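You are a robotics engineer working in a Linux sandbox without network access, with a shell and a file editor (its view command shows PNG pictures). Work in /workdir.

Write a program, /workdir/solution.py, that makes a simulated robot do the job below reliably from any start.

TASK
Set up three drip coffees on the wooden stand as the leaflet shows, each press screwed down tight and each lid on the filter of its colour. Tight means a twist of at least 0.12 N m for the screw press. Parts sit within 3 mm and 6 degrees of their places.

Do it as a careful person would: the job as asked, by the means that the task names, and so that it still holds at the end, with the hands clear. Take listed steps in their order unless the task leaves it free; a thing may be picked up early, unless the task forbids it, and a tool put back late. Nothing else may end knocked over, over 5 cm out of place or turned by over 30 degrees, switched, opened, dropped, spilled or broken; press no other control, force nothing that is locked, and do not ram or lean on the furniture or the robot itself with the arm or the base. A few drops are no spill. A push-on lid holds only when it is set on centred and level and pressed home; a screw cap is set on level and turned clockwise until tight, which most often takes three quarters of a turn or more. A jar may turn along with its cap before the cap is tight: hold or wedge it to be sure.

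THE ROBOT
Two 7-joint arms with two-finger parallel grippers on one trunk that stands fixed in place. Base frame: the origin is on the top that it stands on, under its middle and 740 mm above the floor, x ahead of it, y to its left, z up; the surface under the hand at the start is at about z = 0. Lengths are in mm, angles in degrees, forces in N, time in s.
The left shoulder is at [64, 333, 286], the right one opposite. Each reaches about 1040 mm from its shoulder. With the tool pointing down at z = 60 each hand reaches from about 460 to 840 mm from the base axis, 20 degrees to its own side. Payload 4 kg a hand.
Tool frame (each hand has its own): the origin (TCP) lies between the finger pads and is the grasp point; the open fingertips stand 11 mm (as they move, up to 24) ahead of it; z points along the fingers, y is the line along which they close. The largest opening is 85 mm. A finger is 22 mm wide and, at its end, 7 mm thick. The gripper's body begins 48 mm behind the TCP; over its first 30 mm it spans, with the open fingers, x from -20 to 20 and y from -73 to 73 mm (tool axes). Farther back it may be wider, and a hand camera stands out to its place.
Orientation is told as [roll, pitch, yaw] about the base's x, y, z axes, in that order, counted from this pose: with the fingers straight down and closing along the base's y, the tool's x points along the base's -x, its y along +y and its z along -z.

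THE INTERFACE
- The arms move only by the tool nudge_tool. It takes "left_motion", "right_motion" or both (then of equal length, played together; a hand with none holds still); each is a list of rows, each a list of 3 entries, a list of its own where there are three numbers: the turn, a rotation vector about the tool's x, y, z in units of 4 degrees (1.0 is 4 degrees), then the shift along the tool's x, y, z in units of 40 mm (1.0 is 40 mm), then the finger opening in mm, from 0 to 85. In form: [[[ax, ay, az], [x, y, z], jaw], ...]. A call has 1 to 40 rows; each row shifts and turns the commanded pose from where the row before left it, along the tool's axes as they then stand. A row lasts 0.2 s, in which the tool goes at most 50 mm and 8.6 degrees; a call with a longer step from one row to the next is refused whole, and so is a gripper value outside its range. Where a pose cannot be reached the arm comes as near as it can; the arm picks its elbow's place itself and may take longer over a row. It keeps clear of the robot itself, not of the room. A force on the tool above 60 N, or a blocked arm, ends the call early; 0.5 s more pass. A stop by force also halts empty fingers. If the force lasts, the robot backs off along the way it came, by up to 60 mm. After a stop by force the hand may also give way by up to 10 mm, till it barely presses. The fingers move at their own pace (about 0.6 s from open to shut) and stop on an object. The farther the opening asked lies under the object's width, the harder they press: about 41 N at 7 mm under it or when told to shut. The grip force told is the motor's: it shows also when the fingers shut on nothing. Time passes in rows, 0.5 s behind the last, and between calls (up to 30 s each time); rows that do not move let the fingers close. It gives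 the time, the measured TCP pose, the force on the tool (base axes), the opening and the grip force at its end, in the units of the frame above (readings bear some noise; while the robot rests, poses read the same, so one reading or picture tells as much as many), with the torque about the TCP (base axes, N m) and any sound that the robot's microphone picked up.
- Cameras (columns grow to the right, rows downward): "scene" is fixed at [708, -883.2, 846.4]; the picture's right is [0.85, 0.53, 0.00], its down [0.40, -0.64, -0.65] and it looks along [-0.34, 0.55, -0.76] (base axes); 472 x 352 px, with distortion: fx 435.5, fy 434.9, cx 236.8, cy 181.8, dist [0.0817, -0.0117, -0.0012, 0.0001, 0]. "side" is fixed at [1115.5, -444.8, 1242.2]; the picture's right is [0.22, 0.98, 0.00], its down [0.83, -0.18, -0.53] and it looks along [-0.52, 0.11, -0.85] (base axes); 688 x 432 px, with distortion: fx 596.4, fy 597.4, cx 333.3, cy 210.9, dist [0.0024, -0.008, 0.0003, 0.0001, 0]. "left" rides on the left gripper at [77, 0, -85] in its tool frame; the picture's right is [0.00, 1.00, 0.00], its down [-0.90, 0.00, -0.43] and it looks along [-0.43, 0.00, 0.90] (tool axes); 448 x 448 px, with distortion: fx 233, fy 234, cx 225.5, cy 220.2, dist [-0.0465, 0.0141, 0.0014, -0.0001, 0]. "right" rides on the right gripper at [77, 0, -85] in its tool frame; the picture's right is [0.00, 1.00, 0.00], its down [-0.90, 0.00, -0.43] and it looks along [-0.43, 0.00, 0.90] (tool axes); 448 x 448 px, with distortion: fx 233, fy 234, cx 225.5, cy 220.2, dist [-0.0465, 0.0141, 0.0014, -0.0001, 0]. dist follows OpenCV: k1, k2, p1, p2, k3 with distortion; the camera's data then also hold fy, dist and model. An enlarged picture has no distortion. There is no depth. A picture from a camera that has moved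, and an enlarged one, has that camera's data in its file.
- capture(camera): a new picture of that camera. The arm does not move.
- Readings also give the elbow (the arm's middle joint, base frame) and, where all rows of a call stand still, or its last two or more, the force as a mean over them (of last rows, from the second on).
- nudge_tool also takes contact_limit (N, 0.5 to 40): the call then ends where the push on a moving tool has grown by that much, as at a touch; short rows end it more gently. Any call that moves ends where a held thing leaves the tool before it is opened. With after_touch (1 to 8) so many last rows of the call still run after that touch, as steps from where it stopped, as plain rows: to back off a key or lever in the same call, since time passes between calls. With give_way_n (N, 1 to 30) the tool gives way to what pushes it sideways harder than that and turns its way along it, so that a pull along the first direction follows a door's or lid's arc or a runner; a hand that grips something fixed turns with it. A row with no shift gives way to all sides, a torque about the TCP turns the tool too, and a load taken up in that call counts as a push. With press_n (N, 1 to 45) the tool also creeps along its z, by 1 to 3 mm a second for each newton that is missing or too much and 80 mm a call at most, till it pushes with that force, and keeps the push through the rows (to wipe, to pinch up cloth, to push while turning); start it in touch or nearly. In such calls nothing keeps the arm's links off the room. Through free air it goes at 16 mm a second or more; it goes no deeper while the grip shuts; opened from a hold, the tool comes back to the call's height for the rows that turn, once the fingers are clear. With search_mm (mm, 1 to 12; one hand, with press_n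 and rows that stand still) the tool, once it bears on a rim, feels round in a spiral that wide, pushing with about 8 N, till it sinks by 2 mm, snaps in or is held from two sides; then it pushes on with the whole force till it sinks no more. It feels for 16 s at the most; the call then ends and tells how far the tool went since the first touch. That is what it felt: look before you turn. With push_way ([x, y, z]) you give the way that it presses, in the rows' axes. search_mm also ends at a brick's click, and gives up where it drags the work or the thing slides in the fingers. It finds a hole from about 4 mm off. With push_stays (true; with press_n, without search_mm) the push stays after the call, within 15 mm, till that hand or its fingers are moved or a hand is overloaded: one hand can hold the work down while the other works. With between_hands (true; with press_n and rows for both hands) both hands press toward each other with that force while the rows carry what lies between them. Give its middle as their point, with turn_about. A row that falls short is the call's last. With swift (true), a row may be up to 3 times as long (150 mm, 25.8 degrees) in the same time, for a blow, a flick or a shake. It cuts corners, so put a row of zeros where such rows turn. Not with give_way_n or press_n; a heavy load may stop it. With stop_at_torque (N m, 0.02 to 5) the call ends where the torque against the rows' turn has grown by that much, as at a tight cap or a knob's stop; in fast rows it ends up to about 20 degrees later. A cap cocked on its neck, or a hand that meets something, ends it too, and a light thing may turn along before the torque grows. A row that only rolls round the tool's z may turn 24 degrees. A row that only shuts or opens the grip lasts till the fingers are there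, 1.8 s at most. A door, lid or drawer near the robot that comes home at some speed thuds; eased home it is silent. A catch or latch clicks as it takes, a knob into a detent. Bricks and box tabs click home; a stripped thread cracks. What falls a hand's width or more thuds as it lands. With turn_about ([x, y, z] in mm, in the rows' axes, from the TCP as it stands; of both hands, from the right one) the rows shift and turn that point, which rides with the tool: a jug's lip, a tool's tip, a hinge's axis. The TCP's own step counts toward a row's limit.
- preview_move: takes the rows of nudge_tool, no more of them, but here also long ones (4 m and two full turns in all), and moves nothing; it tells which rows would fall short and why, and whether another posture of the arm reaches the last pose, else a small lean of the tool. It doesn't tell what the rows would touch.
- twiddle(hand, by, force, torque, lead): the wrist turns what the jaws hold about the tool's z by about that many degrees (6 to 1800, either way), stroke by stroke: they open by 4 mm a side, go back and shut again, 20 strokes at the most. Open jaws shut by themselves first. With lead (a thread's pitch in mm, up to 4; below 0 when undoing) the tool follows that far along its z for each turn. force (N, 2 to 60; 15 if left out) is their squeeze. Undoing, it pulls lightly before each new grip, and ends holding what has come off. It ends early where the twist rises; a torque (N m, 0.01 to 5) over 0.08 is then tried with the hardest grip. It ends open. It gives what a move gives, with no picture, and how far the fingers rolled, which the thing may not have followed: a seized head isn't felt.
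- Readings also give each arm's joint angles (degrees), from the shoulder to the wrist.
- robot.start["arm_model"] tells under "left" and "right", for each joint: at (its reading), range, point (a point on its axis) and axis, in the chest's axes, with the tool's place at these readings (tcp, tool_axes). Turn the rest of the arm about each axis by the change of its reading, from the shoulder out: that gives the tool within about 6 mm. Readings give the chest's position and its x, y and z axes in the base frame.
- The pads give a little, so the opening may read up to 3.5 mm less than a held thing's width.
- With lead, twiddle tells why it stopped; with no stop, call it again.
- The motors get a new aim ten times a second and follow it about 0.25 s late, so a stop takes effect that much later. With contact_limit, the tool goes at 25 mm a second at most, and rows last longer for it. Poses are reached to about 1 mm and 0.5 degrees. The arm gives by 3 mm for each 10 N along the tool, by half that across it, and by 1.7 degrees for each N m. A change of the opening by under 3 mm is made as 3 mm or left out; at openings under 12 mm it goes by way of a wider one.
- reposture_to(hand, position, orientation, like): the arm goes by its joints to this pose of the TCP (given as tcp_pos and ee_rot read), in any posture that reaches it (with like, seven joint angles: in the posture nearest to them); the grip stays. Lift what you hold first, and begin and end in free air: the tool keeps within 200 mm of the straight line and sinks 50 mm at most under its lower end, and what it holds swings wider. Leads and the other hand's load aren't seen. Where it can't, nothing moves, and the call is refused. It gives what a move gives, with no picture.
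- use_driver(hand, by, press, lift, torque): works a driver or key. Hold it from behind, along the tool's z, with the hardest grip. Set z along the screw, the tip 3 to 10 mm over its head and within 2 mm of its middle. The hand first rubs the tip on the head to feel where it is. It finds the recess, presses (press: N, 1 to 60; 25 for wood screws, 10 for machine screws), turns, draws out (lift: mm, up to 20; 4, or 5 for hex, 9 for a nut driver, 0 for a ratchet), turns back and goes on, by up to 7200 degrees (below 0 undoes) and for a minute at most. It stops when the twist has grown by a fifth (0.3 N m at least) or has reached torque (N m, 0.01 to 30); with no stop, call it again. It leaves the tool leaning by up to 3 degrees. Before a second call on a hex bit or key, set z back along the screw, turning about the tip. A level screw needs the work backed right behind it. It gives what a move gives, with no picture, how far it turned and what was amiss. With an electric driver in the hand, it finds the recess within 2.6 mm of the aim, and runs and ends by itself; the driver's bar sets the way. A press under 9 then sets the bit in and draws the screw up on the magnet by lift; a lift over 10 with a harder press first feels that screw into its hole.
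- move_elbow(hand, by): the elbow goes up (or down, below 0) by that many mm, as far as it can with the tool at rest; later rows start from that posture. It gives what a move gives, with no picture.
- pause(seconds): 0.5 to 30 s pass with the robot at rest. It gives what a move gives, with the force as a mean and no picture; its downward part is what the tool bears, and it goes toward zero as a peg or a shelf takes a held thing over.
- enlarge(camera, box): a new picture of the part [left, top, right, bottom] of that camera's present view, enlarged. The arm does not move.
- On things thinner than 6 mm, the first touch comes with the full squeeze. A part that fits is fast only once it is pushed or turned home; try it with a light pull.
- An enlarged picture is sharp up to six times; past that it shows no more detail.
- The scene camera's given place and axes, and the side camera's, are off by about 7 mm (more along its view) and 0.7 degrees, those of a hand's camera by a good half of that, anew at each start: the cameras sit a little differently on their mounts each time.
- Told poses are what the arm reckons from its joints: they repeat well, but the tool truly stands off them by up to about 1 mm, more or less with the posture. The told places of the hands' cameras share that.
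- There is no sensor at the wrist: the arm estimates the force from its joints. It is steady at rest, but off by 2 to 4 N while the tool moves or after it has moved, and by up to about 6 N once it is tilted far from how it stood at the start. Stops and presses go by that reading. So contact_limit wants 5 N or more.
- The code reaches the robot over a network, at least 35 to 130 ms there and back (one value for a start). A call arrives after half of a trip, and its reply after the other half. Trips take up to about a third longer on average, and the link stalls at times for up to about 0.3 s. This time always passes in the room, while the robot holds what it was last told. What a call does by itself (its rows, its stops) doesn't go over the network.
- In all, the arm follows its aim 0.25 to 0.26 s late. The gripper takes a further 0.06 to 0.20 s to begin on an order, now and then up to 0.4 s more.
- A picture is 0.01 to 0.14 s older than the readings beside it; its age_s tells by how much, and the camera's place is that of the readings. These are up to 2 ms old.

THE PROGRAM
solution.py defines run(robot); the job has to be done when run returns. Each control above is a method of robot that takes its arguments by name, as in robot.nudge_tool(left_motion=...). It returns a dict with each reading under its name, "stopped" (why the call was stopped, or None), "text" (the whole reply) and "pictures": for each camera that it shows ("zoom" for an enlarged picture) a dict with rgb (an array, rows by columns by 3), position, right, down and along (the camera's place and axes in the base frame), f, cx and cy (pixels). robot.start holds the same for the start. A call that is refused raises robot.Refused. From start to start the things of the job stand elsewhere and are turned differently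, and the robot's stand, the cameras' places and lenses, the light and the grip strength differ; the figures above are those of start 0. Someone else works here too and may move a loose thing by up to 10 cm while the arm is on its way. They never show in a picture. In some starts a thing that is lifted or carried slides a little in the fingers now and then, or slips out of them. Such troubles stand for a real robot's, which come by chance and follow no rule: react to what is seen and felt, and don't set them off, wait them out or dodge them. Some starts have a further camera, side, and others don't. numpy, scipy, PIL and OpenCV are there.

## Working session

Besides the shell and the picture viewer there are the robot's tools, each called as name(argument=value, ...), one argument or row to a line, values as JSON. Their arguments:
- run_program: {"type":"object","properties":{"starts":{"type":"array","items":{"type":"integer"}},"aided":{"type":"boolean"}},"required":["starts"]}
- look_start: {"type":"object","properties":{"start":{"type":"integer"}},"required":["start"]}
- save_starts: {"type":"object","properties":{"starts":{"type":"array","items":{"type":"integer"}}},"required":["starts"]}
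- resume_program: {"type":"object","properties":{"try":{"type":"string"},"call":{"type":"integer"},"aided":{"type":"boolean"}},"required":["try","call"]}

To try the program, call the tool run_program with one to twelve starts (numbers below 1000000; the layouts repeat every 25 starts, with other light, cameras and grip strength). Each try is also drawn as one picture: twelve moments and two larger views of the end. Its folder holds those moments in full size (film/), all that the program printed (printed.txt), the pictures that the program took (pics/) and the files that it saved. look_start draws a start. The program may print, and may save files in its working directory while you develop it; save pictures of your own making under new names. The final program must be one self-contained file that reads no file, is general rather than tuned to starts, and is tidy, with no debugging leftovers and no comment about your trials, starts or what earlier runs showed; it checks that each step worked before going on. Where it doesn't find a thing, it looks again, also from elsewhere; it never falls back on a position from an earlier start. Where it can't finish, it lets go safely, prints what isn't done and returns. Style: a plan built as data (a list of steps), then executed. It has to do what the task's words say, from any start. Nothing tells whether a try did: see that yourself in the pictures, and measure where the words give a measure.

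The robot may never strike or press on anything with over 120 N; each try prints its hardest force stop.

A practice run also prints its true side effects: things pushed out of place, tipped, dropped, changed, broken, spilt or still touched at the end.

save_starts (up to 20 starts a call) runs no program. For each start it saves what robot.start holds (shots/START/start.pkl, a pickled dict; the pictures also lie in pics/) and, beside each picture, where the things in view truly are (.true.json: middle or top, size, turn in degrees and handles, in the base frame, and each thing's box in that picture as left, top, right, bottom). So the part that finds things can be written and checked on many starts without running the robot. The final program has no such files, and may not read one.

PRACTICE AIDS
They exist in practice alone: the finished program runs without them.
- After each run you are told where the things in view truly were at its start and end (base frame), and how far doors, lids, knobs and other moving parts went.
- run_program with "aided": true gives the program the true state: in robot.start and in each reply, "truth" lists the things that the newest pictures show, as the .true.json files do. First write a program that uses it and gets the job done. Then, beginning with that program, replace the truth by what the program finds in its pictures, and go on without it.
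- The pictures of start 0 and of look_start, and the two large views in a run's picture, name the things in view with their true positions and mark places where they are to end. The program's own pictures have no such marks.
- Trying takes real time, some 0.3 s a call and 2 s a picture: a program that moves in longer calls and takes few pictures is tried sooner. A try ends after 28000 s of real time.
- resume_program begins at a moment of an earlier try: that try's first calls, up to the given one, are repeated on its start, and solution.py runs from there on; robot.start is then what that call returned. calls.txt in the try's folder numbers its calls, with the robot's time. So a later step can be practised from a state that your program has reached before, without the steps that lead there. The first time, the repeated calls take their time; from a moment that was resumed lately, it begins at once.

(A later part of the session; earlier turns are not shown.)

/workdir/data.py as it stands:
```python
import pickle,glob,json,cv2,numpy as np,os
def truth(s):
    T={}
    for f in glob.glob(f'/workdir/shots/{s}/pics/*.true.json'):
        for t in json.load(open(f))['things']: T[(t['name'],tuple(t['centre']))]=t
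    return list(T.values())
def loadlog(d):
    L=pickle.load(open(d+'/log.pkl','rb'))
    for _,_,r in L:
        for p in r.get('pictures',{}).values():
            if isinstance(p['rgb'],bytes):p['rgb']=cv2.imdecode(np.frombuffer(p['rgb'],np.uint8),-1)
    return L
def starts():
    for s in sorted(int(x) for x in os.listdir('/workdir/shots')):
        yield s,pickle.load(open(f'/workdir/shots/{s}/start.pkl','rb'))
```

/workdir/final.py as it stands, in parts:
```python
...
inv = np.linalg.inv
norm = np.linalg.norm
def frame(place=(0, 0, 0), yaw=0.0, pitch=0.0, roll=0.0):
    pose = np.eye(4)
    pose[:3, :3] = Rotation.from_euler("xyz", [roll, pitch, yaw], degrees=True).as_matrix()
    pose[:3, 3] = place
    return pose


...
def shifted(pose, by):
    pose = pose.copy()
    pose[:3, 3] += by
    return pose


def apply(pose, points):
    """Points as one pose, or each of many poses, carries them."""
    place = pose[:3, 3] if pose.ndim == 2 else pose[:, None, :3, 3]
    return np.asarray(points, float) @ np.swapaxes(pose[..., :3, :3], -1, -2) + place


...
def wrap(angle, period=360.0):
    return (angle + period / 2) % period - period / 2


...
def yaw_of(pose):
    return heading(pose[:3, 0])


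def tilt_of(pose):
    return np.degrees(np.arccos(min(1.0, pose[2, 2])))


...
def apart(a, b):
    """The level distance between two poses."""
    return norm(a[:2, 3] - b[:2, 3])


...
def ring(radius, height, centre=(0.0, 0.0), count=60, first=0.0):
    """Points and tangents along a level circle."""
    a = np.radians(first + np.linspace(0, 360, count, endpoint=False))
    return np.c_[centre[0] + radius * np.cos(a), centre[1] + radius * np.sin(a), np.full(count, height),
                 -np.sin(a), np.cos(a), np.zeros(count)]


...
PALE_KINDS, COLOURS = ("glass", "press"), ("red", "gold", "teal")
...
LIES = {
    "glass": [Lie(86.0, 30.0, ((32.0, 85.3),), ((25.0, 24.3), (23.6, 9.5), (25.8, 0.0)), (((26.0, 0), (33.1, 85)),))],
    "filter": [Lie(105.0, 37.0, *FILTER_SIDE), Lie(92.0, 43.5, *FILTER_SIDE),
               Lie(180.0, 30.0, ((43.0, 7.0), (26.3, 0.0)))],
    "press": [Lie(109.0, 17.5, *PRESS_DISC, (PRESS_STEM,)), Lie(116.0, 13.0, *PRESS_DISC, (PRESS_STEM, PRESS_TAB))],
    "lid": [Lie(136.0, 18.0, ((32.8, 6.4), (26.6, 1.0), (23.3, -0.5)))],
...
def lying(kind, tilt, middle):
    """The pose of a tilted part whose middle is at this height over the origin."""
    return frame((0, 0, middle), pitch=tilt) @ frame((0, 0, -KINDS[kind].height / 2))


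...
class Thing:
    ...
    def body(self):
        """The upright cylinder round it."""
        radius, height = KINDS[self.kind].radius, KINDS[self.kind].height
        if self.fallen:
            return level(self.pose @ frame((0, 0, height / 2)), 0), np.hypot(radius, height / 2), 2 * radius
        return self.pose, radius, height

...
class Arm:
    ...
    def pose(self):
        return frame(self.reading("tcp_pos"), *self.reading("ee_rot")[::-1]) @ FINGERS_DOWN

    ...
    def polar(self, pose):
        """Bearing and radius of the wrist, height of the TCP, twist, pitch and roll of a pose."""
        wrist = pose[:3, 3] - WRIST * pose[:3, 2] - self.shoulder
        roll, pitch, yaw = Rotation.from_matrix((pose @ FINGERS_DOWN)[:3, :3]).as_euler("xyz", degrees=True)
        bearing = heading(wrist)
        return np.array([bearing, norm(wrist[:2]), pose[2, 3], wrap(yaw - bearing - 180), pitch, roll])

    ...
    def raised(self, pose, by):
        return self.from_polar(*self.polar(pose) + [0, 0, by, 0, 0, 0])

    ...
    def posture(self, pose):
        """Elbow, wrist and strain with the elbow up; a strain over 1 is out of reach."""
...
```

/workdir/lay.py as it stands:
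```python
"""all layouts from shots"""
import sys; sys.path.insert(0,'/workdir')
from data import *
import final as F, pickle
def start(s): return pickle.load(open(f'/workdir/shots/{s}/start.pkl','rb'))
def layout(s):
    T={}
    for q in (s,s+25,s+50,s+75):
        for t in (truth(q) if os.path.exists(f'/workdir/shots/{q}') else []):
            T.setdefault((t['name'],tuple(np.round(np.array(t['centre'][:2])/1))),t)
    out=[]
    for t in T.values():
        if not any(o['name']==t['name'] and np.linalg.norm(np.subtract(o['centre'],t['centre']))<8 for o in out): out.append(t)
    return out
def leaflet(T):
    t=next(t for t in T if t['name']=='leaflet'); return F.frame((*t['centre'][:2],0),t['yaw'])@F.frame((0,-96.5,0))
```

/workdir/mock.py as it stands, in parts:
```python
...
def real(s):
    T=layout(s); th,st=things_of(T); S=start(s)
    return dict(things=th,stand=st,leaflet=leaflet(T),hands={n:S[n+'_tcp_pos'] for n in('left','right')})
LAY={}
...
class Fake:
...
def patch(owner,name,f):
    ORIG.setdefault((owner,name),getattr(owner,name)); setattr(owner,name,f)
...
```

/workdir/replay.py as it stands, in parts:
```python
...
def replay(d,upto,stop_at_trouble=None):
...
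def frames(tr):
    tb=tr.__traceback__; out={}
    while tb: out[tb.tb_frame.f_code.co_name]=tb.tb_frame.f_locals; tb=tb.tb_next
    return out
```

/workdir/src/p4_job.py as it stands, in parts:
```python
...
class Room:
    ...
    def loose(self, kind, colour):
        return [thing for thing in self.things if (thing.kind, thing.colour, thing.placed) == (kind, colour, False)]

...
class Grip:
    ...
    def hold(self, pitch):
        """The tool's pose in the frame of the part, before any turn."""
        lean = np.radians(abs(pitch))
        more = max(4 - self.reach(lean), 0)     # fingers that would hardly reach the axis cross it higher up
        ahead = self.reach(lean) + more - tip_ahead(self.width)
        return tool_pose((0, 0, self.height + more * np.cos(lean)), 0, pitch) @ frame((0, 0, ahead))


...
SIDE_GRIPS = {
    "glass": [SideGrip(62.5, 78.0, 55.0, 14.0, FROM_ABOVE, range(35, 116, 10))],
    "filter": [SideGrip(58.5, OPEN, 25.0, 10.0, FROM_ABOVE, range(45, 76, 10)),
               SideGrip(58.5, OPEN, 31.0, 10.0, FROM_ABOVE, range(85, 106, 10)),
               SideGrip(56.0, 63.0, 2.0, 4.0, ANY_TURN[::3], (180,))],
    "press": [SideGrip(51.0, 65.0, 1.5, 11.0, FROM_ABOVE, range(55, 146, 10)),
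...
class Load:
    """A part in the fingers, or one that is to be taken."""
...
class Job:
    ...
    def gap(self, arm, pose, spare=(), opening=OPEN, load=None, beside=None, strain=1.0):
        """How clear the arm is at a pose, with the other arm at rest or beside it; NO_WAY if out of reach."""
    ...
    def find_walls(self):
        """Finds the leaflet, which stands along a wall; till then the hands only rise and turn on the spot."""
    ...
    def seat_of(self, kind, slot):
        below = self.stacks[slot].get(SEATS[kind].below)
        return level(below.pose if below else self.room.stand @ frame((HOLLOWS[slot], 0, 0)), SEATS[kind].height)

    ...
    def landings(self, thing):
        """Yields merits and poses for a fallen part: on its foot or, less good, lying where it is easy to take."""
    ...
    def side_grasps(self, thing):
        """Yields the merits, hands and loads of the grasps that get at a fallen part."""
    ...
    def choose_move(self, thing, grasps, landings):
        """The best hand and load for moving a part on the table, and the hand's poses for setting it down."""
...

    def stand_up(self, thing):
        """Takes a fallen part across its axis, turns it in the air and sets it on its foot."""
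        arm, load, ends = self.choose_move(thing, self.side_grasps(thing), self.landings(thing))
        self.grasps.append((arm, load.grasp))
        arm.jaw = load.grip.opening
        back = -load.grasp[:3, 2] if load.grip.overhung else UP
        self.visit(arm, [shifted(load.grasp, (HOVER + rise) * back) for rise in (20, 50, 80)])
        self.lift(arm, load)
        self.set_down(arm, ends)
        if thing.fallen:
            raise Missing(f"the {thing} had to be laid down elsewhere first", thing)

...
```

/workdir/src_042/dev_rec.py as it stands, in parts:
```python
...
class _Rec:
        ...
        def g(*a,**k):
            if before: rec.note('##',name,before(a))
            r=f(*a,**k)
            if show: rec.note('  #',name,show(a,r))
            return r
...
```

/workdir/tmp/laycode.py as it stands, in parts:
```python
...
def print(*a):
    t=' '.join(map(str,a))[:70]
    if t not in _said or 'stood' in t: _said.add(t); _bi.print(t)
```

View /workdir/runs/043_start226/film.png

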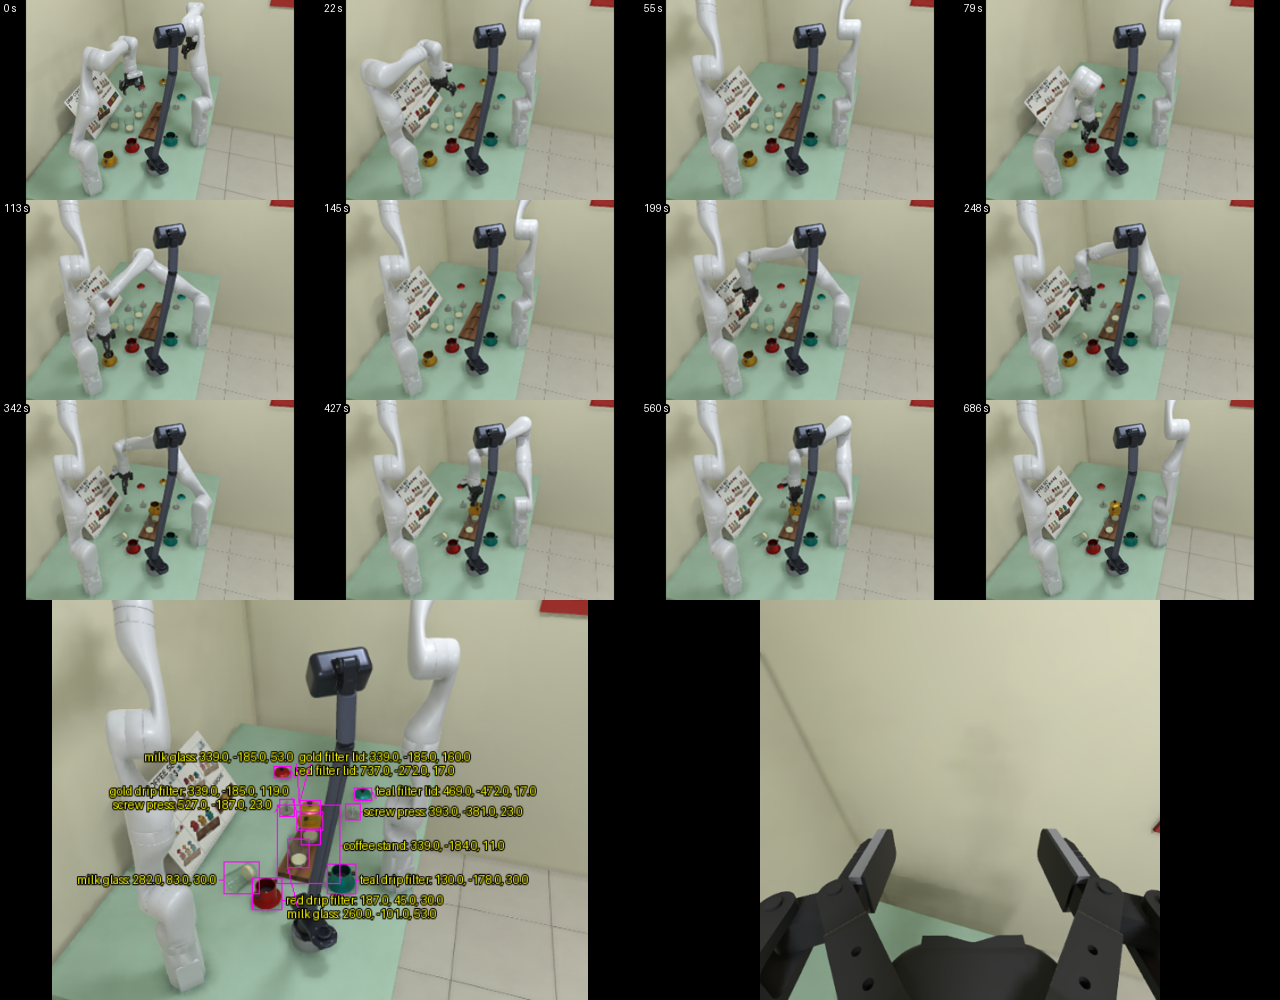

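```bash
cd /workdir; cat replay.py | head -60; grep -v "capture\|enlarge\|nudge\|preview" runs/043_start226/lines.txt | sed -n 1,60p | cut -c1-200; cat tmp/mock60.txt | cut -c1-160 | grep -v " ok " ; wc -l tmp/mock60.txt
```

```text
"""replays a logged run through final.py; returns the Job as it stands when call `upto` is asked for or the step `until` begins"""
import sys; sys.path.insert(0,'/workdir')
import final as F, numpy as np
from data import loadlog
class Done(BaseException): pass
class Mock:
    class Refused(Exception): pass
    def __init__(s,L,upto): s.L=L; s.start=L[0][2]; s.n=0; s.upto=upto
    def __getattr__(s,name):
        def f(**kw):
            if s.n>=s.upto: raise Done(name)
            if s.L[s.n+1][0]!=name: print('diverged at',s.n+1,name,s.L[s.n+1][0]); raise Done(name)
            s.n+=1; return s.L[s.n][2]
        return f
def replay(d,upto,stop_at_trouble=None):
    m=Mock(loadlog('/workdir/runs/'+d),upto); box={}
    at=F.attempt
    def attempt(robot,action,*a):
        if a and isinstance(a[0],F.Job): box['job']=a[0]
        r=at(robot,action,*a)
        if r and stop_at_trouble and stop_at_trouble in r.args[0]: box['trouble']=r; raise Done('trouble')
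        return r
    F.attempt=attempt
    try: F.run(m)
    except Done as e: print('stopped at',m.n,e)
    finally: F.attempt=at
    return box['job'],box.get('trouble')
def frames(tr):
    tb=tr.__traceback__; out={}
    while tb: out[tb.tb_frame.f_code.co_name]=tb.tb_frame.f_locals; tb=tb.tb_next
    return out
### find_walls () cpu 1
### survey () cpu 5
  # locate filter [199.4,49.8,-0.5] yaw 0 tilt 0.4 agree 0.95 TRUE [200.0, 47.0] z0.0 yaw 115.0 tilt 0
  # ear_turn -64.8 TRUE [200.0, 47.0] z0.0 yaw 115.0 tilt 0
  # identify spot red filter [198.15590456  50.71484428] -> red filter
  # locate press [541.2,-72.7,-4.1] yaw 0 tilt 0.3 agree 0.96 TRUE [541.0, -77.0] z0.0 yaw 62.0 tilt 0
  # locate_holes [540.9,-72.7,-3.8] yaw 63 tilt 0.4 n 35 TRUE [541.0, -77.0] z0.0 yaw 62.0 tilt 0
  # identify spot press [540.15590456 -71.28515572] -> press
  # locate press [437.3,-109.8,-5.4] yaw -0 tilt 0.3 agree 0.97
  # locate_holes [438.3,-108.8,-5.4] yaw -80 tilt 0.3 n 0
  # locate glass [431.0,-105.2,-2.9] yaw 0 tilt 0.4 agree 0.93 TRUE [430.0, -109.0] z0.0 yaw -96.0 tilt 0
  # identify spot glass [ 432.15590456 -105.28515572] -> glass
  # locate press [418.2,81.6,-4.4] yaw 0 tilt 0.5 agree 0.93
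  # locate_holes [417.2,82.6,-4.4] yaw -84 tilt 0.5 n 0
  # locate glass [412.9,76.6,-2.1] yaw 0 tilt 0.4 agree 0.84 TRUE [413.0, 73.0] z0.0 yaw 139.0 tilt 0
  # identify spot press [420.15590456  82.71484428] -> glass
  # locate press [527.3,-182.9,-3.7] yaw -0 tilt 0.4 agree 1.00 TRUE [527.0, -187.0] z0.0 yaw -49.0 tilt 0
  # locate_holes [527.2,-182.7,-3.6] yaw -49 tilt 0.5 n 38 TRUE [527.0, -187.0] z0.0 yaw -49.0 tilt 0
  # identify spot press [ 526.15590456 -181.28515572] -> press
  # locate press [347.9,0.4,-4.0] yaw 0 tilt 0.1 agree 1.00
  # locate_holes [346.9,-0.6,-4.0] yaw -90 tilt 0.1 n 0
  # locate glass [346.1,-0.5,-2.0] yaw 0 tilt 0.4 agree 0.97 TRUE [346.0, -4.0] z0.0 yaw 64.0 tilt 0
  # identify spot glass [346.15590456  -1.28515572] -> glass
  # locate filter [172.0,202.1,0.2] yaw 0 tilt 0.4 agree 0.99 TRUE [173.0, 199.0] z0.0 yaw -45.0 tilt 0
  # ear_turn -44.5 TRUE [173.0, 199.0] z0.0 yaw -45.0 tilt 0
  # identify spot gold filter [172.15590456 202.71484428] -> gold filter
  # locate filter [130.8,-175.6,-0.6] yaw 0 tilt 0.4 agree 0.99 TRUE [130.0, -178.0] z0.0 yaw -118.0 tilt 0
  # ear_turn 62.3 TRUE [130.0, -178.0] z0.0 yaw -118.0 tilt 0
  # identify spot teal filter [ 132.15590456 -175.28515572] -> teal filter
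  # locate press [393.2,-382.5,-1.5] yaw -0 tilt 0.1 agree 1.00 TRUE [393.0, -381.0] z0.0 yaw 142.0 tilt 0
  # locate_holes [393.2,-382.4,-2.0] yaw -38 tilt 0.1 n 38 TRUE [393.0, -381.0] z0.0 yaw 142.0 tilt 0
  # identify spot glass [ 397.24613404 -387.22811699] -> press
  # locate lid [736.9,-272.1,-2.2] yaw 0 tilt 0.3 agree 0.74 TRUE [737.0, -272.0] z0.0 yaw 58.0 tilt 0
  # identify spot red lid [ 735.24613404 -273.22811699] -> red lid
  # locate lid [704.5,-451.7,-3.5] yaw -0 tilt 0.3 agree 0.81 TRUE [704.0, -452.0] z0.0 yaw 154.0 tilt 0
  # identify spot gold lid [ 703.24613404 -451.22811699] -> gold lid
  # locate lid [469.5,-472.7,-2.9] yaw -0 tilt 0.2 agree 0.99 TRUE [469.0, -472.0] z0.0 yaw -106.0 tilt 0
  # identify spot teal lid [ 471.24613404 -473.22811699] -> teal lid
  # locate press [193.2,-690.2,7.6] yaw 0 tilt 2.1 agree 0.43
  # locate glass [201.2,-688.3,-6.2] yaw 0 tilt 0.5 agree 0.15
  # identify spot glass [ 205.24613404 -685.22811699] -> None
  # find_walls [526.3,67.3,0.0] yaw -48 tilt 0.0 [720. 205.] [np.float64(-30.0), np.float64(-30.0)]
  # locate press [28.8,-26.6,13.8] yaw -0 tilt 5.5 agree 0.42
  # locate glass [31.9,-24.3,1.3] yaw 0 tilt 0.5 agree 0.20
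  # identify spot press [ 23.14829147 -28.99062243] -> None
### calibrate ('left',) cpu 21
  # locate filter [202.9,44.8,-1.4] yaw -65 tilt 0.5 agree 0.97 TRUE [200.0, 47.0] z0.0 yaw 115.0 tilt 0
  # ear_turn -64.5 TRUE [200.0, 47.0] z0.0 yaw 115.0 tilt 0
  # locate filter [201.3,50.1,-1.8] yaw -65 tilt 0.5 agree 0.94 TRUE [200.0, 47.0] z0.0 yaw 115.0 tilt 0
  # ear_turn -64.9 TRUE [200.0, 47.0] z0.0 yaw 115.0 tilt 0
  # locate filter [201.9,49.5,-2.4] yaw -65 tilt 0.4 agree 0.78 TRUE [200.0, 47.0] z0.0 yaw 115.0 tilt 0
  # ear_turn -66.0 TRUE [200.0, 47.0] z0.0 yaw 115.0 tilt 0
  # locate filter [201.9,49.5,-1.3] yaw -65 tilt 0.5 agree 0.97 TRUE [200.0, 47.0] z0.0 yaw 115.0 tilt 0
  # ear_turn -65.0 TRUE [200.0, 47.0] z0.0 yaw 115.0 tilt 0
  # locate filter [197.6,47.9,-1.2] yaw -65 tilt 0.5 agree 0.96 TRUE [200.0, 47.0] z0.0 yaw 115.0 tilt 0
  # ear_turn -65.0 TRUE [200.0, 47.0] z0.0 yaw 115.0 tilt 0
  # solve_mounting [ 3.17  0.62 -1.72] [ 0.42 -0.15  0.01] misfit 0.140
### calibrate ('right',) cpu 28
45 move_ l 0 {'hand': 'left', 'by': 300} t 82.9 [199.8, 49.9, 110.4] [0.2, 0.2, -143.6] F [0.6, -1.2, 0.0] Tz -0.09 w 85.1 0.0 q [33, -19, -79] 
48 move_ l 0 {'hand': 'left', 'by': 300} t 90.7 [526.3, 61.8, 865.3] [-1.2, 75.1, 149.2] F [0.7, 0.5, -2.4] Tz -0.11 w 85.1 0.0 q [70, -21, 8] 
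50 tmp/mock60.txt
```

```bash
cd /workdir && cat > tmp/r226.py <<'E'
import sys; sys.path.insert(0,'/workdir')
from replay import *
import pickle
job,tr=replay('043_start226',999,'no hand gets at the glass')
fr=frames(tr); thing=fr['stand_up']['thing']
for t in job.room.things: print(t,t.pose[:3,3].round(),round(F.yaw_of(t.pose)),round(F.tilt_of(t.pose)),t.placed, t.pose[:3,2].round(2))
G=list(job.side_grasps(thing)); L=list(job.landings(thing)); print(len(G),len(L))
for m,a,l in G: print(round(m),a.name,l.turn,a.polar(l.grasp).round())
for arm in job.hands:
  for grip in F.SIDE_GRIPS['glass']:
    for turn in grip.turns:
      s=''
      for pitch in grip.pitches:
        half=F.frame(yaw=180*round(turn/180)); load=F.Load(thing,grip,half@grip.hold(-pitch*half[0,0]),F.wrap(turn,180))
        p=load.grasp; st=arm.posture(p)[2]
        s+=' %4.2f/%4.0f'%(st,max(-99,min(job.gap(arm,q,[thing],grip.opening,strain=9) for q in (p,F.shifted(p,45*F.UP),arm.raised(p,120)))))
      print(arm.name[0],turn,s)
for a in job.arms.values(): a.robot=None; a.spotted=[]
job.views=job.fixed_views=[]
pickle.dump((job,thing),open('tmp/job226.pkl','wb'))
E
python3 tmp/r226.py 2>&1 | tail -50
```

```text
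set glass 3 in place: the right arm was stopped: stopped in row 9 (right hand): the held thing left the tool; the commanded pose is now the measured one
stopped at 152 trouble
red filter [200.  46.   0.] -65 0 False [ 0. -0.  1.]
press [541. -76.   0.] 63 0 False [0. 0. 1.]
press [ 527. -186.    0.] -49 0 False [ 0. -0.  1.]
gold filter [172. 199.   0.] -45 0 False [ 0. -0.  1.]
teal filter [ 131. -179.    0.] 62 0 False [0. 0. 1.]
press [ 393. -381.    0.] -38 0 False [ 0. -0.  1.]
red lid [ 737. -272.    0.] 0 0 False [ 0. -0.  1.]
gold lid [ 704. -451.    0.] 0 0 False [ 0. -0.  1.]
teal lid [ 468. -471.    0.] 0 0 False [ 0. -0.  1.]
glass [ 260. -101.   10.] 120 0 True [0. 0. 1.]
glass [ 338. -185.   10.] -165 0 True [ 0. -0.  1.]
glass [296.  44.  27.] 111 86 False [-0.34  0.94  0.07]
0 242
r 0  1.01/  -3 1.01/  -4 1.00/  -6 0.98/  -9 0.95/ -11 0.88/ -10 0.75/ -11 0.82/ -12 0.77/ -14
r 12  0.94/  -2 0.93/  -2 0.92/  -3 0.90/  -3 0.86/  -3 0.80/  -3 0.71/  -4 0.59/  -5 0.55/  -6
r -12  1.09/ -22 1.10/  -4 1.10/  -8 1.10/ -13 1.08/ -14 1.05/ -14 1.07/ -14 1.12/ -15 1.25/ -16
r 180  0.79/  -4 0.63/  -4 0.50/  -6 0.48/  -9 0.45/ -11 0.50/ -10 0.71/ -11 0.82/ -12 0.90/ -14
r 168  0.70/ -22 0.54/  -8 0.52/  -8 0.51/ -13 0.49/ -14 0.76/ -14 1.07/ -14 1.12/ -15 1.25/ -16
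r 192  0.94/  -5 0.75/  -2 0.62/  -3 0.48/  -3 0.42/  -3 0.39/  -3 0.47/  -4 0.59/  -5 0.74/  -6
l 0  1.53/  -3 1.50/  -4 1.51/  -6 1.48/  -9 1.19/ -11 0.94/ -10 0.63/ -11 0.35/ -12 0.36/ -14
l 12  1.38/  -2 1.32/  -2 1.22/  -3 1.02/  -3 0.88/  -3 0.72/  -3 0.48/  -4 0.30/  -5 0.32/  -6
l -12  1.66/ -20 1.64/  -4 1.75/  -8 1.73/ -13 1.35/ -14 0.97/ -14 0.67/ -14 0.41/ -15 0.41/ -16
l 180  1.53/  -4 1.50/  -4 1.51/  -6 1.48/  -9 1.19/ -11 1.03/ -10 1.09/ -11 1.11/ -12 1.13/ -14
l 168  1.66/ -20 1.64/  -8 1.75/  -8 1.73/ -13 1.35/ -14 0.97/ -14 1.08/ -14 1.12/ -15 1.13/ -16
l 192  1.38/  -5 1.32/  -2 1.22/  -3 1.02/  -3 0.88/  -3 0.84/  -3 0.94/  -4 1.00/  -5 1.03/  -6
```

```bash
cd /workdir && cat mock.py | cut -c1-220; cat tmp/mock60.txt | awk '{print $2}' | sort | uniq -c
```

```text
"""geometric mock of the planner: python3 mock.py real | rand A B"""
import os; os.environ['OMP_NUM_THREADS']='1'; os.environ['OPENBLAS_NUM_THREADS']='1'
import sys,time,copy,traceback; sys.path.insert(0,'/workdir')
from lay import *
from final import np,norm,inv,frame,apply,UP,Rotation
S0=start(0)
def things_of(T):
    out=[]
    for t in T:
        n=t['name'].split(); k=n[-1]
        if k in F.KINDS: out.append(F.Thing(k,next((c for c in F.COLOURS if c in t['name']),''),frame((*t['centre'][:2],0),t['yaw'])))
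    st=next(t for t in T if t['name'].endswith('stand'))
    return out,frame((*st['centre'][:2],0),st['yaw'])
def real(s):
    T=layout(s); th,st=things_of(T); S=start(s)
    return dict(things=th,stand=st,leaflet=leaflet(T),hands={n:S[n+'_tcp_pos'] for n in('left','right')})
LAY={}
def rand(seed):
    r=np.random.default_rng(seed); s=int(r.integers(25))
    if s not in LAY: LAY[s]=real(s)
    W=LAY[s]; iL=inv(W['leaflet']); yaw0=r.choice([0,45,90,90,135,135,180])
    for _ in range(200000):
        if _%20000==19999: yaw0=r.choice([0,45,90,135,180])
        B=frame((r.uniform(-620,560),r.uniform(-610,-100),0),yaw0+r.uniform(-6,6))   # base in leaflet frame
        sh=apply(B,[(60,330,0),(60,-330,0)])
        if sh[:,1].min()<-610 or sh[:,1].max()>130 or sh[:,0].min()<-690 or sh[:,0].max()>560: continue
        if any(y>-110 and abs(x)<330 for x,y,_ in sh): continue
        M=inv(B)@iL; P=np.array([(M@t.pose)[:2,3] for t in W['things']]); st=M@W['stand']
        d=norm(P[:,None]-[(60,330),(60,-330)],axis=2)
        if d.min()<145 or d.min(axis=1).max()>890 or norm(P,axis=1).min()<120 or P[:,0].min()<-110: continue
        sl=apply(st,[(x,0,0) for x in F.HOLLOWS])[:,:2]; d=norm(sl[:,None]-[(60,330),(60,-330)],axis=2)
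        if not ((d>205)&(d<670)).any(axis=1).all() or d.min()<165 or norm(sl,axis=1).min()<165: continue
        L=inv(B); cy=np.clip(P[:,1].mean(),-260,260)
        hands={'left':[r.uniform(370,540),cy+230,r.uniform(245,350)],'right':[r.uniform(370,500),cy-230,r.uniform(245,350)]}
        if max(apply(B,h)[1] for h in hands.values())>70: continue
        return dict(things=[F.Thing(t.kind,t.colour,M@t.pose) for t in W['things']],stand=st,leaflet=L,hands=hands,tag=f'lay{s} base {B[:2,3].round()} {F.yaw_of(B):.0f}')
class Refused(Exception): pass
class Fake:
    Refused=Refused
    def __init__(s,W):
        s.W=W; s.start=dict(S0); s.pose={}; s.w={'left':85.,'right':85.}; s.rows=0; s.worst=(99,''); s.notes=[]; s.pics=0; s.trace=[]
        s.arms={n:F.Arm(s,n,S0) for n in s.w}
        pics=dict(S0['pictures'])
        for n in s.w:
            s.pose[n]=F.tool_pose(W['hands'][n],0); cam=s.pose[n]@s.arms[n].mount
            pics[n]=dict(pics[n],position=cam[:3,3],right=cam[:3,0],down=cam[:3,1],along=cam[:3,2])
        s.tw={n:s.arms[n].polar(s.pose[n])[3] for n in s.w}
        s.start.update(s.read(),pictures=pics)
    def read(s):
        r={'stopped':None,'text':''}
        for n,p in s.pose.items():
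            a=s.arms[n]
            r.update({n+'_tcp_pos':p[:3,3].copy(),n+'_ee_rot':Rotation.from_matrix((p@F.FINGERS_DOWN)[:3,:3]).as_euler('xyz',degrees=True),
                n+'_width':s.w[n],n+'_elbow':a.posture(p)[0],n+'_joint angles':[0]*6+[s.tw[n]*a.twist_sign],n+'_wrist_torque':[0,0,0]})
        return r
    def nudge_tool(s,**k):
        n='left' if 'left_motion' in k else 'right'; a=s.arms[n]; o=s.arms['right' if n=='left' else 'left']
        for t,d,j in k[n+'_motion']:
            p=s.pose[n]=s.pose[n]@F.small_move(np.r_[np.multiply(d,40),np.multiply(t,4)]); s.rows+=1; s.w[n]=j
            s.tw[n]+=F.wrap(a.polar(p)[3]-s.tw[n]); s.trace.append((n,p))
            reach=norm(p[:3,3]-F.WRIST*p[:3,2]-a.shoulder)
            if not 243<reach<735 or abs(s.tw[n])>175: s.notes.append(f'{n} out of reach {reach:.0f} tw {s.tw[n]:.0f} in {s.step}')
            b=np.vstack([a.links(p),F.moved_balls(p,F.hand_balls(j))])
            g=min((215-apply(inv(s.W['leaflet']),b[:,:3])[:,1]-b[:,3]).min(),F.gap_between(b,np.vstack([F.MAST,o.balls(s.pose[o.name])])))
            if g<s.worst[0]: s.worst=(round(g),s.step)
        if s.w[n]<s.grip.width: s.w[n]=s.grip.width
        return s.read()
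    grip=F.GRIPS['press'][0]; step=''
    def preview_move(s,**k): return {'text':''}
    def move_elbow(s,**k): return s.read()
    def capture(s,camera): s.pics+=1; return dict(s.read(),pictures={camera:S0['pictures'][camera]})
    def enlarge(s,camera,box): return dict(s.read(),pictures={'zoom':S0['pictures'][camera]})
ORIG={}
def patch(owner,name,f):
    ORIG.setdefault((owner,name),getattr(owner,name)); setattr(owner,name,f)
def wrap_(owner,name,before):
    g=ORIG.setdefault((owner,name),getattr(owner,name))
    def f(*a,**k): before(*a,**k); return g(*a,**k)
    setattr(owner,name,f)
def sim(W):
    R=Fake(W); unseen=[F.Thing(t.kind,t.colour,t.pose.copy()) for t in W['things']]; out=[]; used=[]
    posts=[frame(),frame((60,330,0)),frame((60,-330,0))]
    def vis(v,pts): return v.shows(pts)&~np.any([F.behind(v,pts,p,45,300) for p in posts],axis=0)
    def seen(v,kind,pose): return len(F.visible_edges(v,F.KINDS[kind].edges,pose,[(pose,*F.KINDS[kind].core)]))>=0.3*len(F.KINDS[kind].edges)
    patch(F,'find_leaflet',lambda v:W['leaflet']@frame((3,7,0),-1))
    patch(F,'read_colour_order',lambda vs,L:list(F.COLOURS) if any(vis(v,apply(L,F.on_leaflet([.39,.6,.82],.2))).all() for v in vs) else None)
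    sp=apply(W['stand'],F.STAND_EDGES[:200,:3])
    patch(F,'find_stand',lambda vs:(W['stand'],1.0*(np.any([vis(v,sp) for v in vs],axis=0).mean()>0.85)))
    patch(F,'fit_stand',lambda v,g,h:(g,1.0*(len(F.visible_edges(v,F.STAND_EDGES,g,h))>150)))
    def spot(v): return [t for t in list(unseen) if vis(v,apply(t.pose,F.ring(*F.KINDS[t.kind].rings[0],count=12)[:,:3])).mean()>0.8 and F.unit(v.pose[:3,3]-t.pose[:3,3])[2]>0.75]
    patch(F,'spot_things',spot); patch(F,'identify',lambda v,t:(unseen.remove(t),t)[1]); patch(F,'spot_patches',lambda *a:[])
    def look_up(v,mask,pts): return np.full(len(pts),1.0*(mask=='pale' and apply(inv(W['stand']),pts)[:,1].mean()<0))
    patch(F.View,'look_up',look_up)
    def measure(job,arm,thing,*a):
        v=arm.zoom(F.hull(*thing.body))
        real=any(F.apart(thing.pose,t.pose)<1 for t in job.room.things)
        if not real or not seen(v,thing.kind,thing.pose): raise F.Missing(f'the {thing} is not where it was',thing)
        return v,thing.pose
    patch(F.Job,'measure',measure)
    patch(F,'find_edges',lambda *a:None); patch(F,'solve_mounting',lambda *a:(np.eye(4),0)); patch(F,'find_held',lambda v,k,p,*a:p)
    patch(F,'best_match',lambda v,e,P,b:P[len(P)//2]); patch(F,'fit_edges',lambda v,e,p,*a:(p,1.0*(len(e)>15)))
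    patch(F,'find_seated',lambda v,k,p:p if seen(v,k,p) else None); patch(F,'find_press',lambda v,p,d:p)
    def rd(d): R.grip=d.GRIP; d.turn(200,10.)
    def al(d,yaw): d.cup.pose=frame(d.cup.pose[:3,3],yaw); d.press.pose=F.shifted(d.press.pose,-6*UP)
    patch(F.Driver,'run_down',rd); patch(F.Driver,'tighten',lambda d:.2); patch(F.Driver,'align',al); patch(F.Driver,'centre',lambda d:0)
    def lift(job,arm,load): R.grip=load.grip; p=arm.polar(load.grasp); used.append(f'{arm.name[0]}{p[4]:.0f}'.replace('-0','0'))
    wrap_(F.Job,'lift',lift); wrap_(F.Job,'bring_nearer',lambda *a:used.append('RELAY'))
    def rec(job,tr):
        if isinstance(tr,F.Missing) and tr.args[1] in job.room.things and not tr.args[1].placed: unseen.append(tr.args[1])
    wrap_(F.Job,'recover',rec)
    def co(robot,job,words,*a): R.step=words; R.job=job
    wrap_(F,'carry_out',co)
    F.print=lambda x:out.append(x) if not x.startswith('Press') else 0
    F.TRIES=4; t=time.time()
    try: F.run(R)
    except Exception: out.append(traceback.format_exc())
    R.out=out
    from collections import Counter
    ok=out[-1].startswith('All')
    msg=' ; '.join(f'{k[:90] if not k.startswith("Trace") else k}'+(f' x{c}' if c>1 else '') for k,c in Counter(out[:-1] if ok else out).items() if not k.startswith('Not done'))
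    R.line=f"{'ok ' if ok else 'BAD'} {W.get('tag','')} {time.time()-t:.0f}s rows {R.rows} views {len(R.job.views)-2} gap {R.worst} {' '.join(u for u in used if u!='r0')} {R.notes[:1] or ''} {msg}"
    return R
def one(a):
    W=real(a[1]) if a[0]=='real' else rand(a[1])
    return f'{a[1]} '+(sim(W).line if W else 'no layout')
if __name__=='__main__':
    from multiprocessing import Pool
    ids=[int(x) for x in sys.argv[2].split(',')] if len(sys.argv)==3 else range(int(sys.argv[2]),int(sys.argv[3]))
    with Pool(2) as p:
        for o in p.imap(one,[(sys.argv[1],i) for i in ids]): print(o,flush=True)
     50 ok
```

```bash
cd /workdir && cat > tmp/fall.py <<'E'
"""share of random falls that the planner can recover: python3 tmp/fall.py A B"""
import os; os.environ['OMP_NUM_THREADS']='1'; os.environ['OPENBLAS_NUM_THREADS']='1'
import sys; sys.path.insert(0,'/workdir')
from mock import *
PROF={'glass':[(26,0),(28,28),(30.5,56),(33,85)],'filter':[(28,0),(44.5,7),(31,25),(31,40),(37,48),(31,60)],'press':[(26,1),(6,15),(6,25),(9,38),(9,46)],'lid':[(26,0),(32.5,7),(27,15),(8,25),(8,34)]}
def surf(t): return apply(t.pose,np.vstack([F.ring(r,z,count=24)[:,:3] for r,z in PROF[t.kind]]))
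def hits(job,t):
    P=surf(t); R=job.room
    for o in R.things:
        if o is t or o.placed: continue
        l=apply(inv(o.pose),P); r,z=np.array(PROF[o.kind]).T
        if ((norm(l[:,:2],axis=1)<np.interp(l[:,2],z,r)+0.5)&(l[:,2]<z[-1])).any() or F.apart(o.pose,t.body[0])<40: return str(o)
    l=apply(inv(R.stand),P)
    if ((abs(l[:,0])<176)&(abs(l[:,1])<54)&(l[:,2]<22)).any() or ((abs(l[:,0])<150)&(abs(l[:,1])<33)).any(): return 'stand'
    x,y,z=apply(inv(R.leaflet),P).T
    if ((abs(x)<212)&(y>z*152/265-1)).any() or y.max()>190: return 'leaflet'
    if norm(P[:,:2],axis=1).min()<50 or min(norm(P[:,:2]-a.shoulder[:2],axis=1).min() for a in job.arms.values())<48: return 'robot'
def case(seed):
    r=np.random.default_rng(seed); s=int(r.integers(25))
    if s not in LAY: LAY[s]=real(s)
    W=LAY[s]; R=Fake(W); job=F.Job(R); patch(F,'find_leaflet',lambda v:W['leaflet']); job.find_walls()
    job.room.stand=W['stand']; job.room.things=[F.Thing(t.kind,t.colour,t.pose.copy()) for t in W['things']]
    order=[(k,i) for k in F.KINDS for i in range(3)]; n=int(r.integers(12))
    for k,i in order[:n+1]:
        L=job.room.loose(k,'' if k in F.PALE_KINDS else F.COLOURS[i]); t=L[int(r.integers(len(L)))]
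        src=t.pose[:3,3]; seat=job.seat_of(k,i)
        if (k,i)!=order[n]: t.pose=seat; t.placed=True; job.stacks[i][k]=t
    lie=F.LIES[k][int(r.integers(len(F.LIES[k])))]
    for _ in range(999):
        p=(src+(seat[:3,3]-src)*r.uniform())*[1,1,0]+np.r_[r.normal(0,50,2),0]
        t.pose=frame(p,r.uniform(0,360))@F.lying(k,lie.tilt,lie.middle)
        if not hits(job,t): break
    touch=''
    if r.uniform()<0.6:
        a=r.uniform(0,6.28)
        for _ in range(int(r.uniform(10,60))):
            old=t.pose; t.pose=F.shifted(old,2*np.array([np.cos(a),np.sin(a),0])); touch=hits(job,t) or ''
            if touch: t.pose=old; break
    return job,t,s,lie,touch
def one(seed):
    job,t,s,lie,touch=case(seed); t0=time.time()
    G=list(job.side_grasps(t)); res='nograsp'
    if G:
        try: job.choose_move(t,sorted(G,key=lambda g:-g[0])[:12],job.landings(t)); res='ok'
        except F.Trouble: res='nomove'
    if res!='ok' and hasattr(job,'shoves'):
        S=list(job.shoves(t)); res+='-shove' if S else '-stuck'
    return seed,res,s,t.kind,lie.tilt,touch.split()[-1] if touch else '-',t.body[0][:2,3].round().tolist()
if __name__=='__main__':
    from multiprocessing import Pool
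    from collections import Counter
    with Pool(2) as p: O=p.map(one,range(int(sys.argv[1]),int(sys.argv[2])),1)
    print(Counter(o[1] for o in O)); print(Counter(o[5] for o in O))
    print(sorted(Counter((o[1],o[3],o[4],o[5]) for o in O if o[1]!='ok').items()))
    import pickle; pickle.dump(O,open('/workdir/tmp/fall.pkl','wb'))
E
time python3 tmp/fall.py 0 300
```

```text
Counter({'ok': 271, 'nograsp': 27, 'nomove': 2})
Counter({'-': 253, 'stand': 27, 'leaflet': 5, 'lid': 5, 'robot': 4, 'press': 3, 'filter': 2, 'glass': 1})
[(('nograsp', 'filter', 92.0, 'leaflet'), 1), (('nograsp', 'filter', 105.0, '-'), 1), (('nograsp', 'filter', 105.0, 'robot'), 1), (('nograsp', 'filter', 180.0, '-'), 3), (('nograsp', 'filter', 180.0, 'robot'), 2), (('nograsp', 'glass', 86.0, '-'), 4), (('nograsp', 'glass', 86.0, 'filter'), 1), (('nograsp', 'glass', 86.0, 'glass'), 1), (('nograsp', 'glass', 86.0, 'stand'), 2), (('nograsp', 'lid', 136.0, '-'), 2), (('nograsp', 'lid', 136.0, 'leaflet'), 1), (('nograsp', 'lid', 136.0, 'stand'), 4), (('nograsp', 'press', 109.0, '-'), 1), (('nograsp', 'press', 116.0, '-'), 1), (('nograsp', 'press', 116.0, 'stand'), 2), (('nomove', 'filter', 180.0, '-'), 1), (('nomove', 'lid', 136.0, '-'), 1)]/workdir/final.py:82: RuntimeWarning: invalid value encountered in arccos
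  return np.degrees(np.arccos(min(1.0, pose[2, 2])))
/workdir/final.py:82: RuntimeWarning: invalid value encountered in arccos
  return np.degrees(np.arccos(min(1.0, pose[2, 2])))

real	7m30.135s
user	14m36.476s
sys	0m0.325s
```

```bash
cd /workdir && cat tmp/laycode.py | cut -c1-170; cat src/dev_rec.py | cut -c1-200 | sed -n 28,69p; grep -n "solids" src/*.py | cut -c1-150
```

```text
def lay(job, kind, tilt):
    if any(a.load for a in job.arms.values()): job.put_back()
    things=[t for t in job.room.things if t.kind==kind and not t.fallen]
    side=kind in('glass','filter'); grip=SIDE_GRIPS[kind][0] if side else GRIPS[kind][0]
    best=[]; random.shuffle(things)
    for thing in things:
      for arm in job.arms.values():
        for p in ((-45,45,-55,55) if side else (-29,29)):
            hold=grip.hold(p)
            turns=[(job.ease(arm,Load(thing,grip,hold,turn).grasp,Load(thing,grip,hold,turn),[thing],45),turn) for turn in GRIPS[kind][0].turns]
            turns=[t for t in turns if t[0]>NO_WAY]
            if not turns: continue
            e,turn=max(turns); load=Load(thing,grip,hold,turn)
            for yaw in range(0,360,30):
                z=LIES[kind][0].middle+(3 if side else 35)
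                goal=frame((*thing.pose[:2,3],z),yaw,-np.sign(p)*tilt)@frame((0,0,-KINDS[kind].height/2))@hold
                g=job.ease(arm,goal,load,[thing],45)
                if g>NO_WAY: best.append((e+g+random.uniform(0,25),arm,load,goal))
      if best: break
    if not best: return
    _,arm,load,goal=max(best,key=lambda b:b[0]); thing=load.thing
    arm.jaw=OPEN
    job.visit(arm,[arm.over(thing.pose[:3,3]+170*UP,t) for t in (0,45,-45)])
    thing.pose=level(same_way(job.measure(arm,thing,12)[1],thing.pose),0)
    arm.jaw=grip.opening
    job.visit(arm,[shifted(load.grasp,r*UP) for r in(65,95,125)]); job.lift(arm,load)
    job.travel(arm,*[shifted(b[3],40*UP) for b in sorted(best,key=lambda b:-b[0]) if b[2] is load]); arm.feel(shifted(arm.aim,-40*UP),5)
    arm.set_jaw(OPEN); arm.load=None
    arm.move(shifted(arm.aim,100*UP))
    job.search(arm.pose[:3,3])
def invert(job):
    for thing in [t for t in job.room.things if t.fallen and t.kind=='filter' and tilt_of(t.pose)<120]:
        best=[]
        for arm in job.arms.values():
            for e,load in job.side_grasps(arm,thing):
                if load.grip.height!=31 or abs(tilt_of(load.hold@FINGERS_DOWN)-105)>1: continue
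                for yaw in range(0,360,30):
                    goal=frame(thing.body[0][:3,3],yaw)@lying('filter',158,48)@load.hold
                    g=job.ease(arm,goal,load,[thing],45)
                    if g>NO_WAY: best.append((e+g,arm,load,goal))
        if not best: return
        _,arm,load,goal=max(best,key=lambda b:b[0]); arm.jaw=OPEN
        job.visit(arm,[shifted(load.grasp,r*UP) for r in(65,95,125)]); job.lift(arm,load)
        job.travel(arm,*[shifted(b[3],40*UP) for b in sorted(best,key=lambda b:-b[0]) if b[2] is load]); arm.feel(shifted(arm.aim,-40*UP),5)
        arm.set_jaw(OPEN); arm.load=None
        arm.move(arm.aim@frame((0,0,-70))); arm.move(shifted(arm.aim,60*UP))
        job.search(goal[:3,3])
def again(job):
    for t in [t for t in job.room.things if t.fallen]:
        was=round(tilt_of(t.pose)); job.stand_up(t)
        arm=job.camera_over(t.pose[:3,3]+170*UP); t.pose=level(job.measure(arm,t,12)[1],0)
        print('  stood up',t,was)
    if job.missing(): print('missing',job.missing()); job.missing=lambda:[]
L=[('press',88)]*4
SIDE_GRIPS['press']=SIDE_GRIPS['press'][1:]
PLAN=PLAN[:3]+[st for i,a in enumerate(L) for st in [('lay '+a[0],i,lay,a)]+[('invert',i,invert,())]*(a[1]==101)+[('again',i+10,again,())]]
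TRIES=3

_said=set()
def print(*a):
    t=' '.join(map(str,a))[:70]
    if t not in _said or 'stood' in t: _said.add(t); _bi.print(t)


def _instrument(rec):
    G=globals()
    def tru(p,kind):
        T=[t for t in rec.truth or [] if t['name'].endswith(kind) and norm(np.array(t['centre'][:2])-p[:2,3])<30]
        return ''.join(f" TRUE {t['centre'][:2]} z{t['foot_top_z'][0]} yaw {t['yaw']} tilt {t['tilt']}" for t in T)
    def wrapf(owner,name,show,before=None):
        f=owner[name] if isinstance(owner,dict) else getattr(owner,name)
        def g(*a,**k):
            if before: rec.note('##',name,before(a))
            r=f(*a,**k)
            if show: rec.note('  #',name,show(a,r))
            return r
        owner.__setitem__(name,g) if isinstance(owner,dict) else setattr(owner,name,g)
    wrapf(G,'locate',lambda a,r:f"{a[1]} {_pose(r[0])} agree {r[1]:.2f}"+tru(r[0],a[1]))
    wrapf(G,'locate_holes',lambda a,r:_pose(r[0])+f" n {r[1]}"+tru(r[0],'press'))
    wrapf(G,'identify',lambda a,r:f"spot {a[1]} {a[1].pose[:2,3]} -> {r}")
    wrapf(G,'ear_turn',lambda a,r:f"{wrap(yaw_of(a[1])+(np.nan if r is None else r),180):.1f}"+tru(a[1],'filter'))
    wrapf(G,'solve_mounting',lambda a,r:f"{r[0][:3,3].round(2)} {turn_between(np.eye(4),r[0]).round(2)} misfit {r[1]:.3f}")
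    wrapf(Job,'take',None,lambda a:f"{a[1].name} {a[2].thing} {_pose(a[2].thing.pose)} w {a[2].grip.width} turn {a[2].turn} polar {a[1].polar(a[2].grasp).round()}")
    wrapf(Job,'choose_stroke',lambda a,r:f"{r[0].name} {r[0].polar(r[1]).round()}")
    wrapf(Job,'find_walls',lambda a,r:f"{_pose(a[0].room.leaflet)} {a[0].room.corner.round()} {[m.polar(m.rests[0])[0].round() for m in a[0].arms.values()]}")
    wrapf(G,'find_fallen',lambda a,r:f"{a[1]} at {a[3][:2,3]} "+('None' if r is None else _pose(r@frame((0,0,KINDS[a[1]].height/2)))+tru(r@frame((0,0,KINDS[a[1]].height/2)),a[1])))
    wrapf(Job,'choose_move',lambda a,r:f"{r[0].name} {r[1].thing} polar {r[0].polar(r[1].grasp).round()} -> {r[0].polar(r[2][0]).round()} {_pose(r[2][0]@inv(r[1].hold))} of {len(r[2])}")
    wrapf(Job,'stand_up',None,lambda a:f"{a[1]} {_pose(a[1].pose)}")
    wrapf(Job,'measure_seat',lambda a,r:_pose(r))
    wrapf(Job,'measure_load',lambda a,r:'hold '+str(a[1].load.hold[:3,3].round(1)))
    wrapf(Job,'shows_label',lambda a,r:f"{_pose(a[1])} {r}")
    wrapf(Driver,'tighten',None,lambda a:np.mean(a[0].arm.idle_twists[-30:]).round(3))
    wrapf(G,'fit_stand',lambda a,r:_pose(r[0])+f' agree {r[1]:.2f}'+tru(r[0],'stand'))
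    wrapf(Driver,'align',None,lambda a:a[1])
    wrapf(Driver,'centre',None,lambda a:a[0].cup.pose[:2,3].round(1))
    at=G['attempt']
    def attempt(robot,action,*a):
        rec.note('###',action.__name__,a[1:] if a and isinstance(a[0],Job) else '','cpu',round(_tm.process_time()))
        r=at(robot,action,*a)
        if r: rec.note('### TROUBLE',r.args[0])
        return r
    G['attempt']=attempt
def run(robot):
    rec=_Rec(robot);_instrument(rec)
    try: _run(rec)
    finally: rec.save()
src/p2_see.py:31:    solids: tuple       # (radius, height) of cylinders that together hold it
src/p2_see.py:123:    def solids(self):
src/p2_see.py:126:        return [(*pose[:3, 3], *size) for size in ([whole] if self.fallen else KINDS[self.kind].solids)]
src/p4_job.py:22:        solids = np.reshape([solid for thing in self.things if thing not in spare for solid in thing.solids], (-1, 5))
src/p4_job.py:23:        local, radii, halves = points[:, None] - solids[:, :3], solids[:, 3], solids[:, 4] / 2
```

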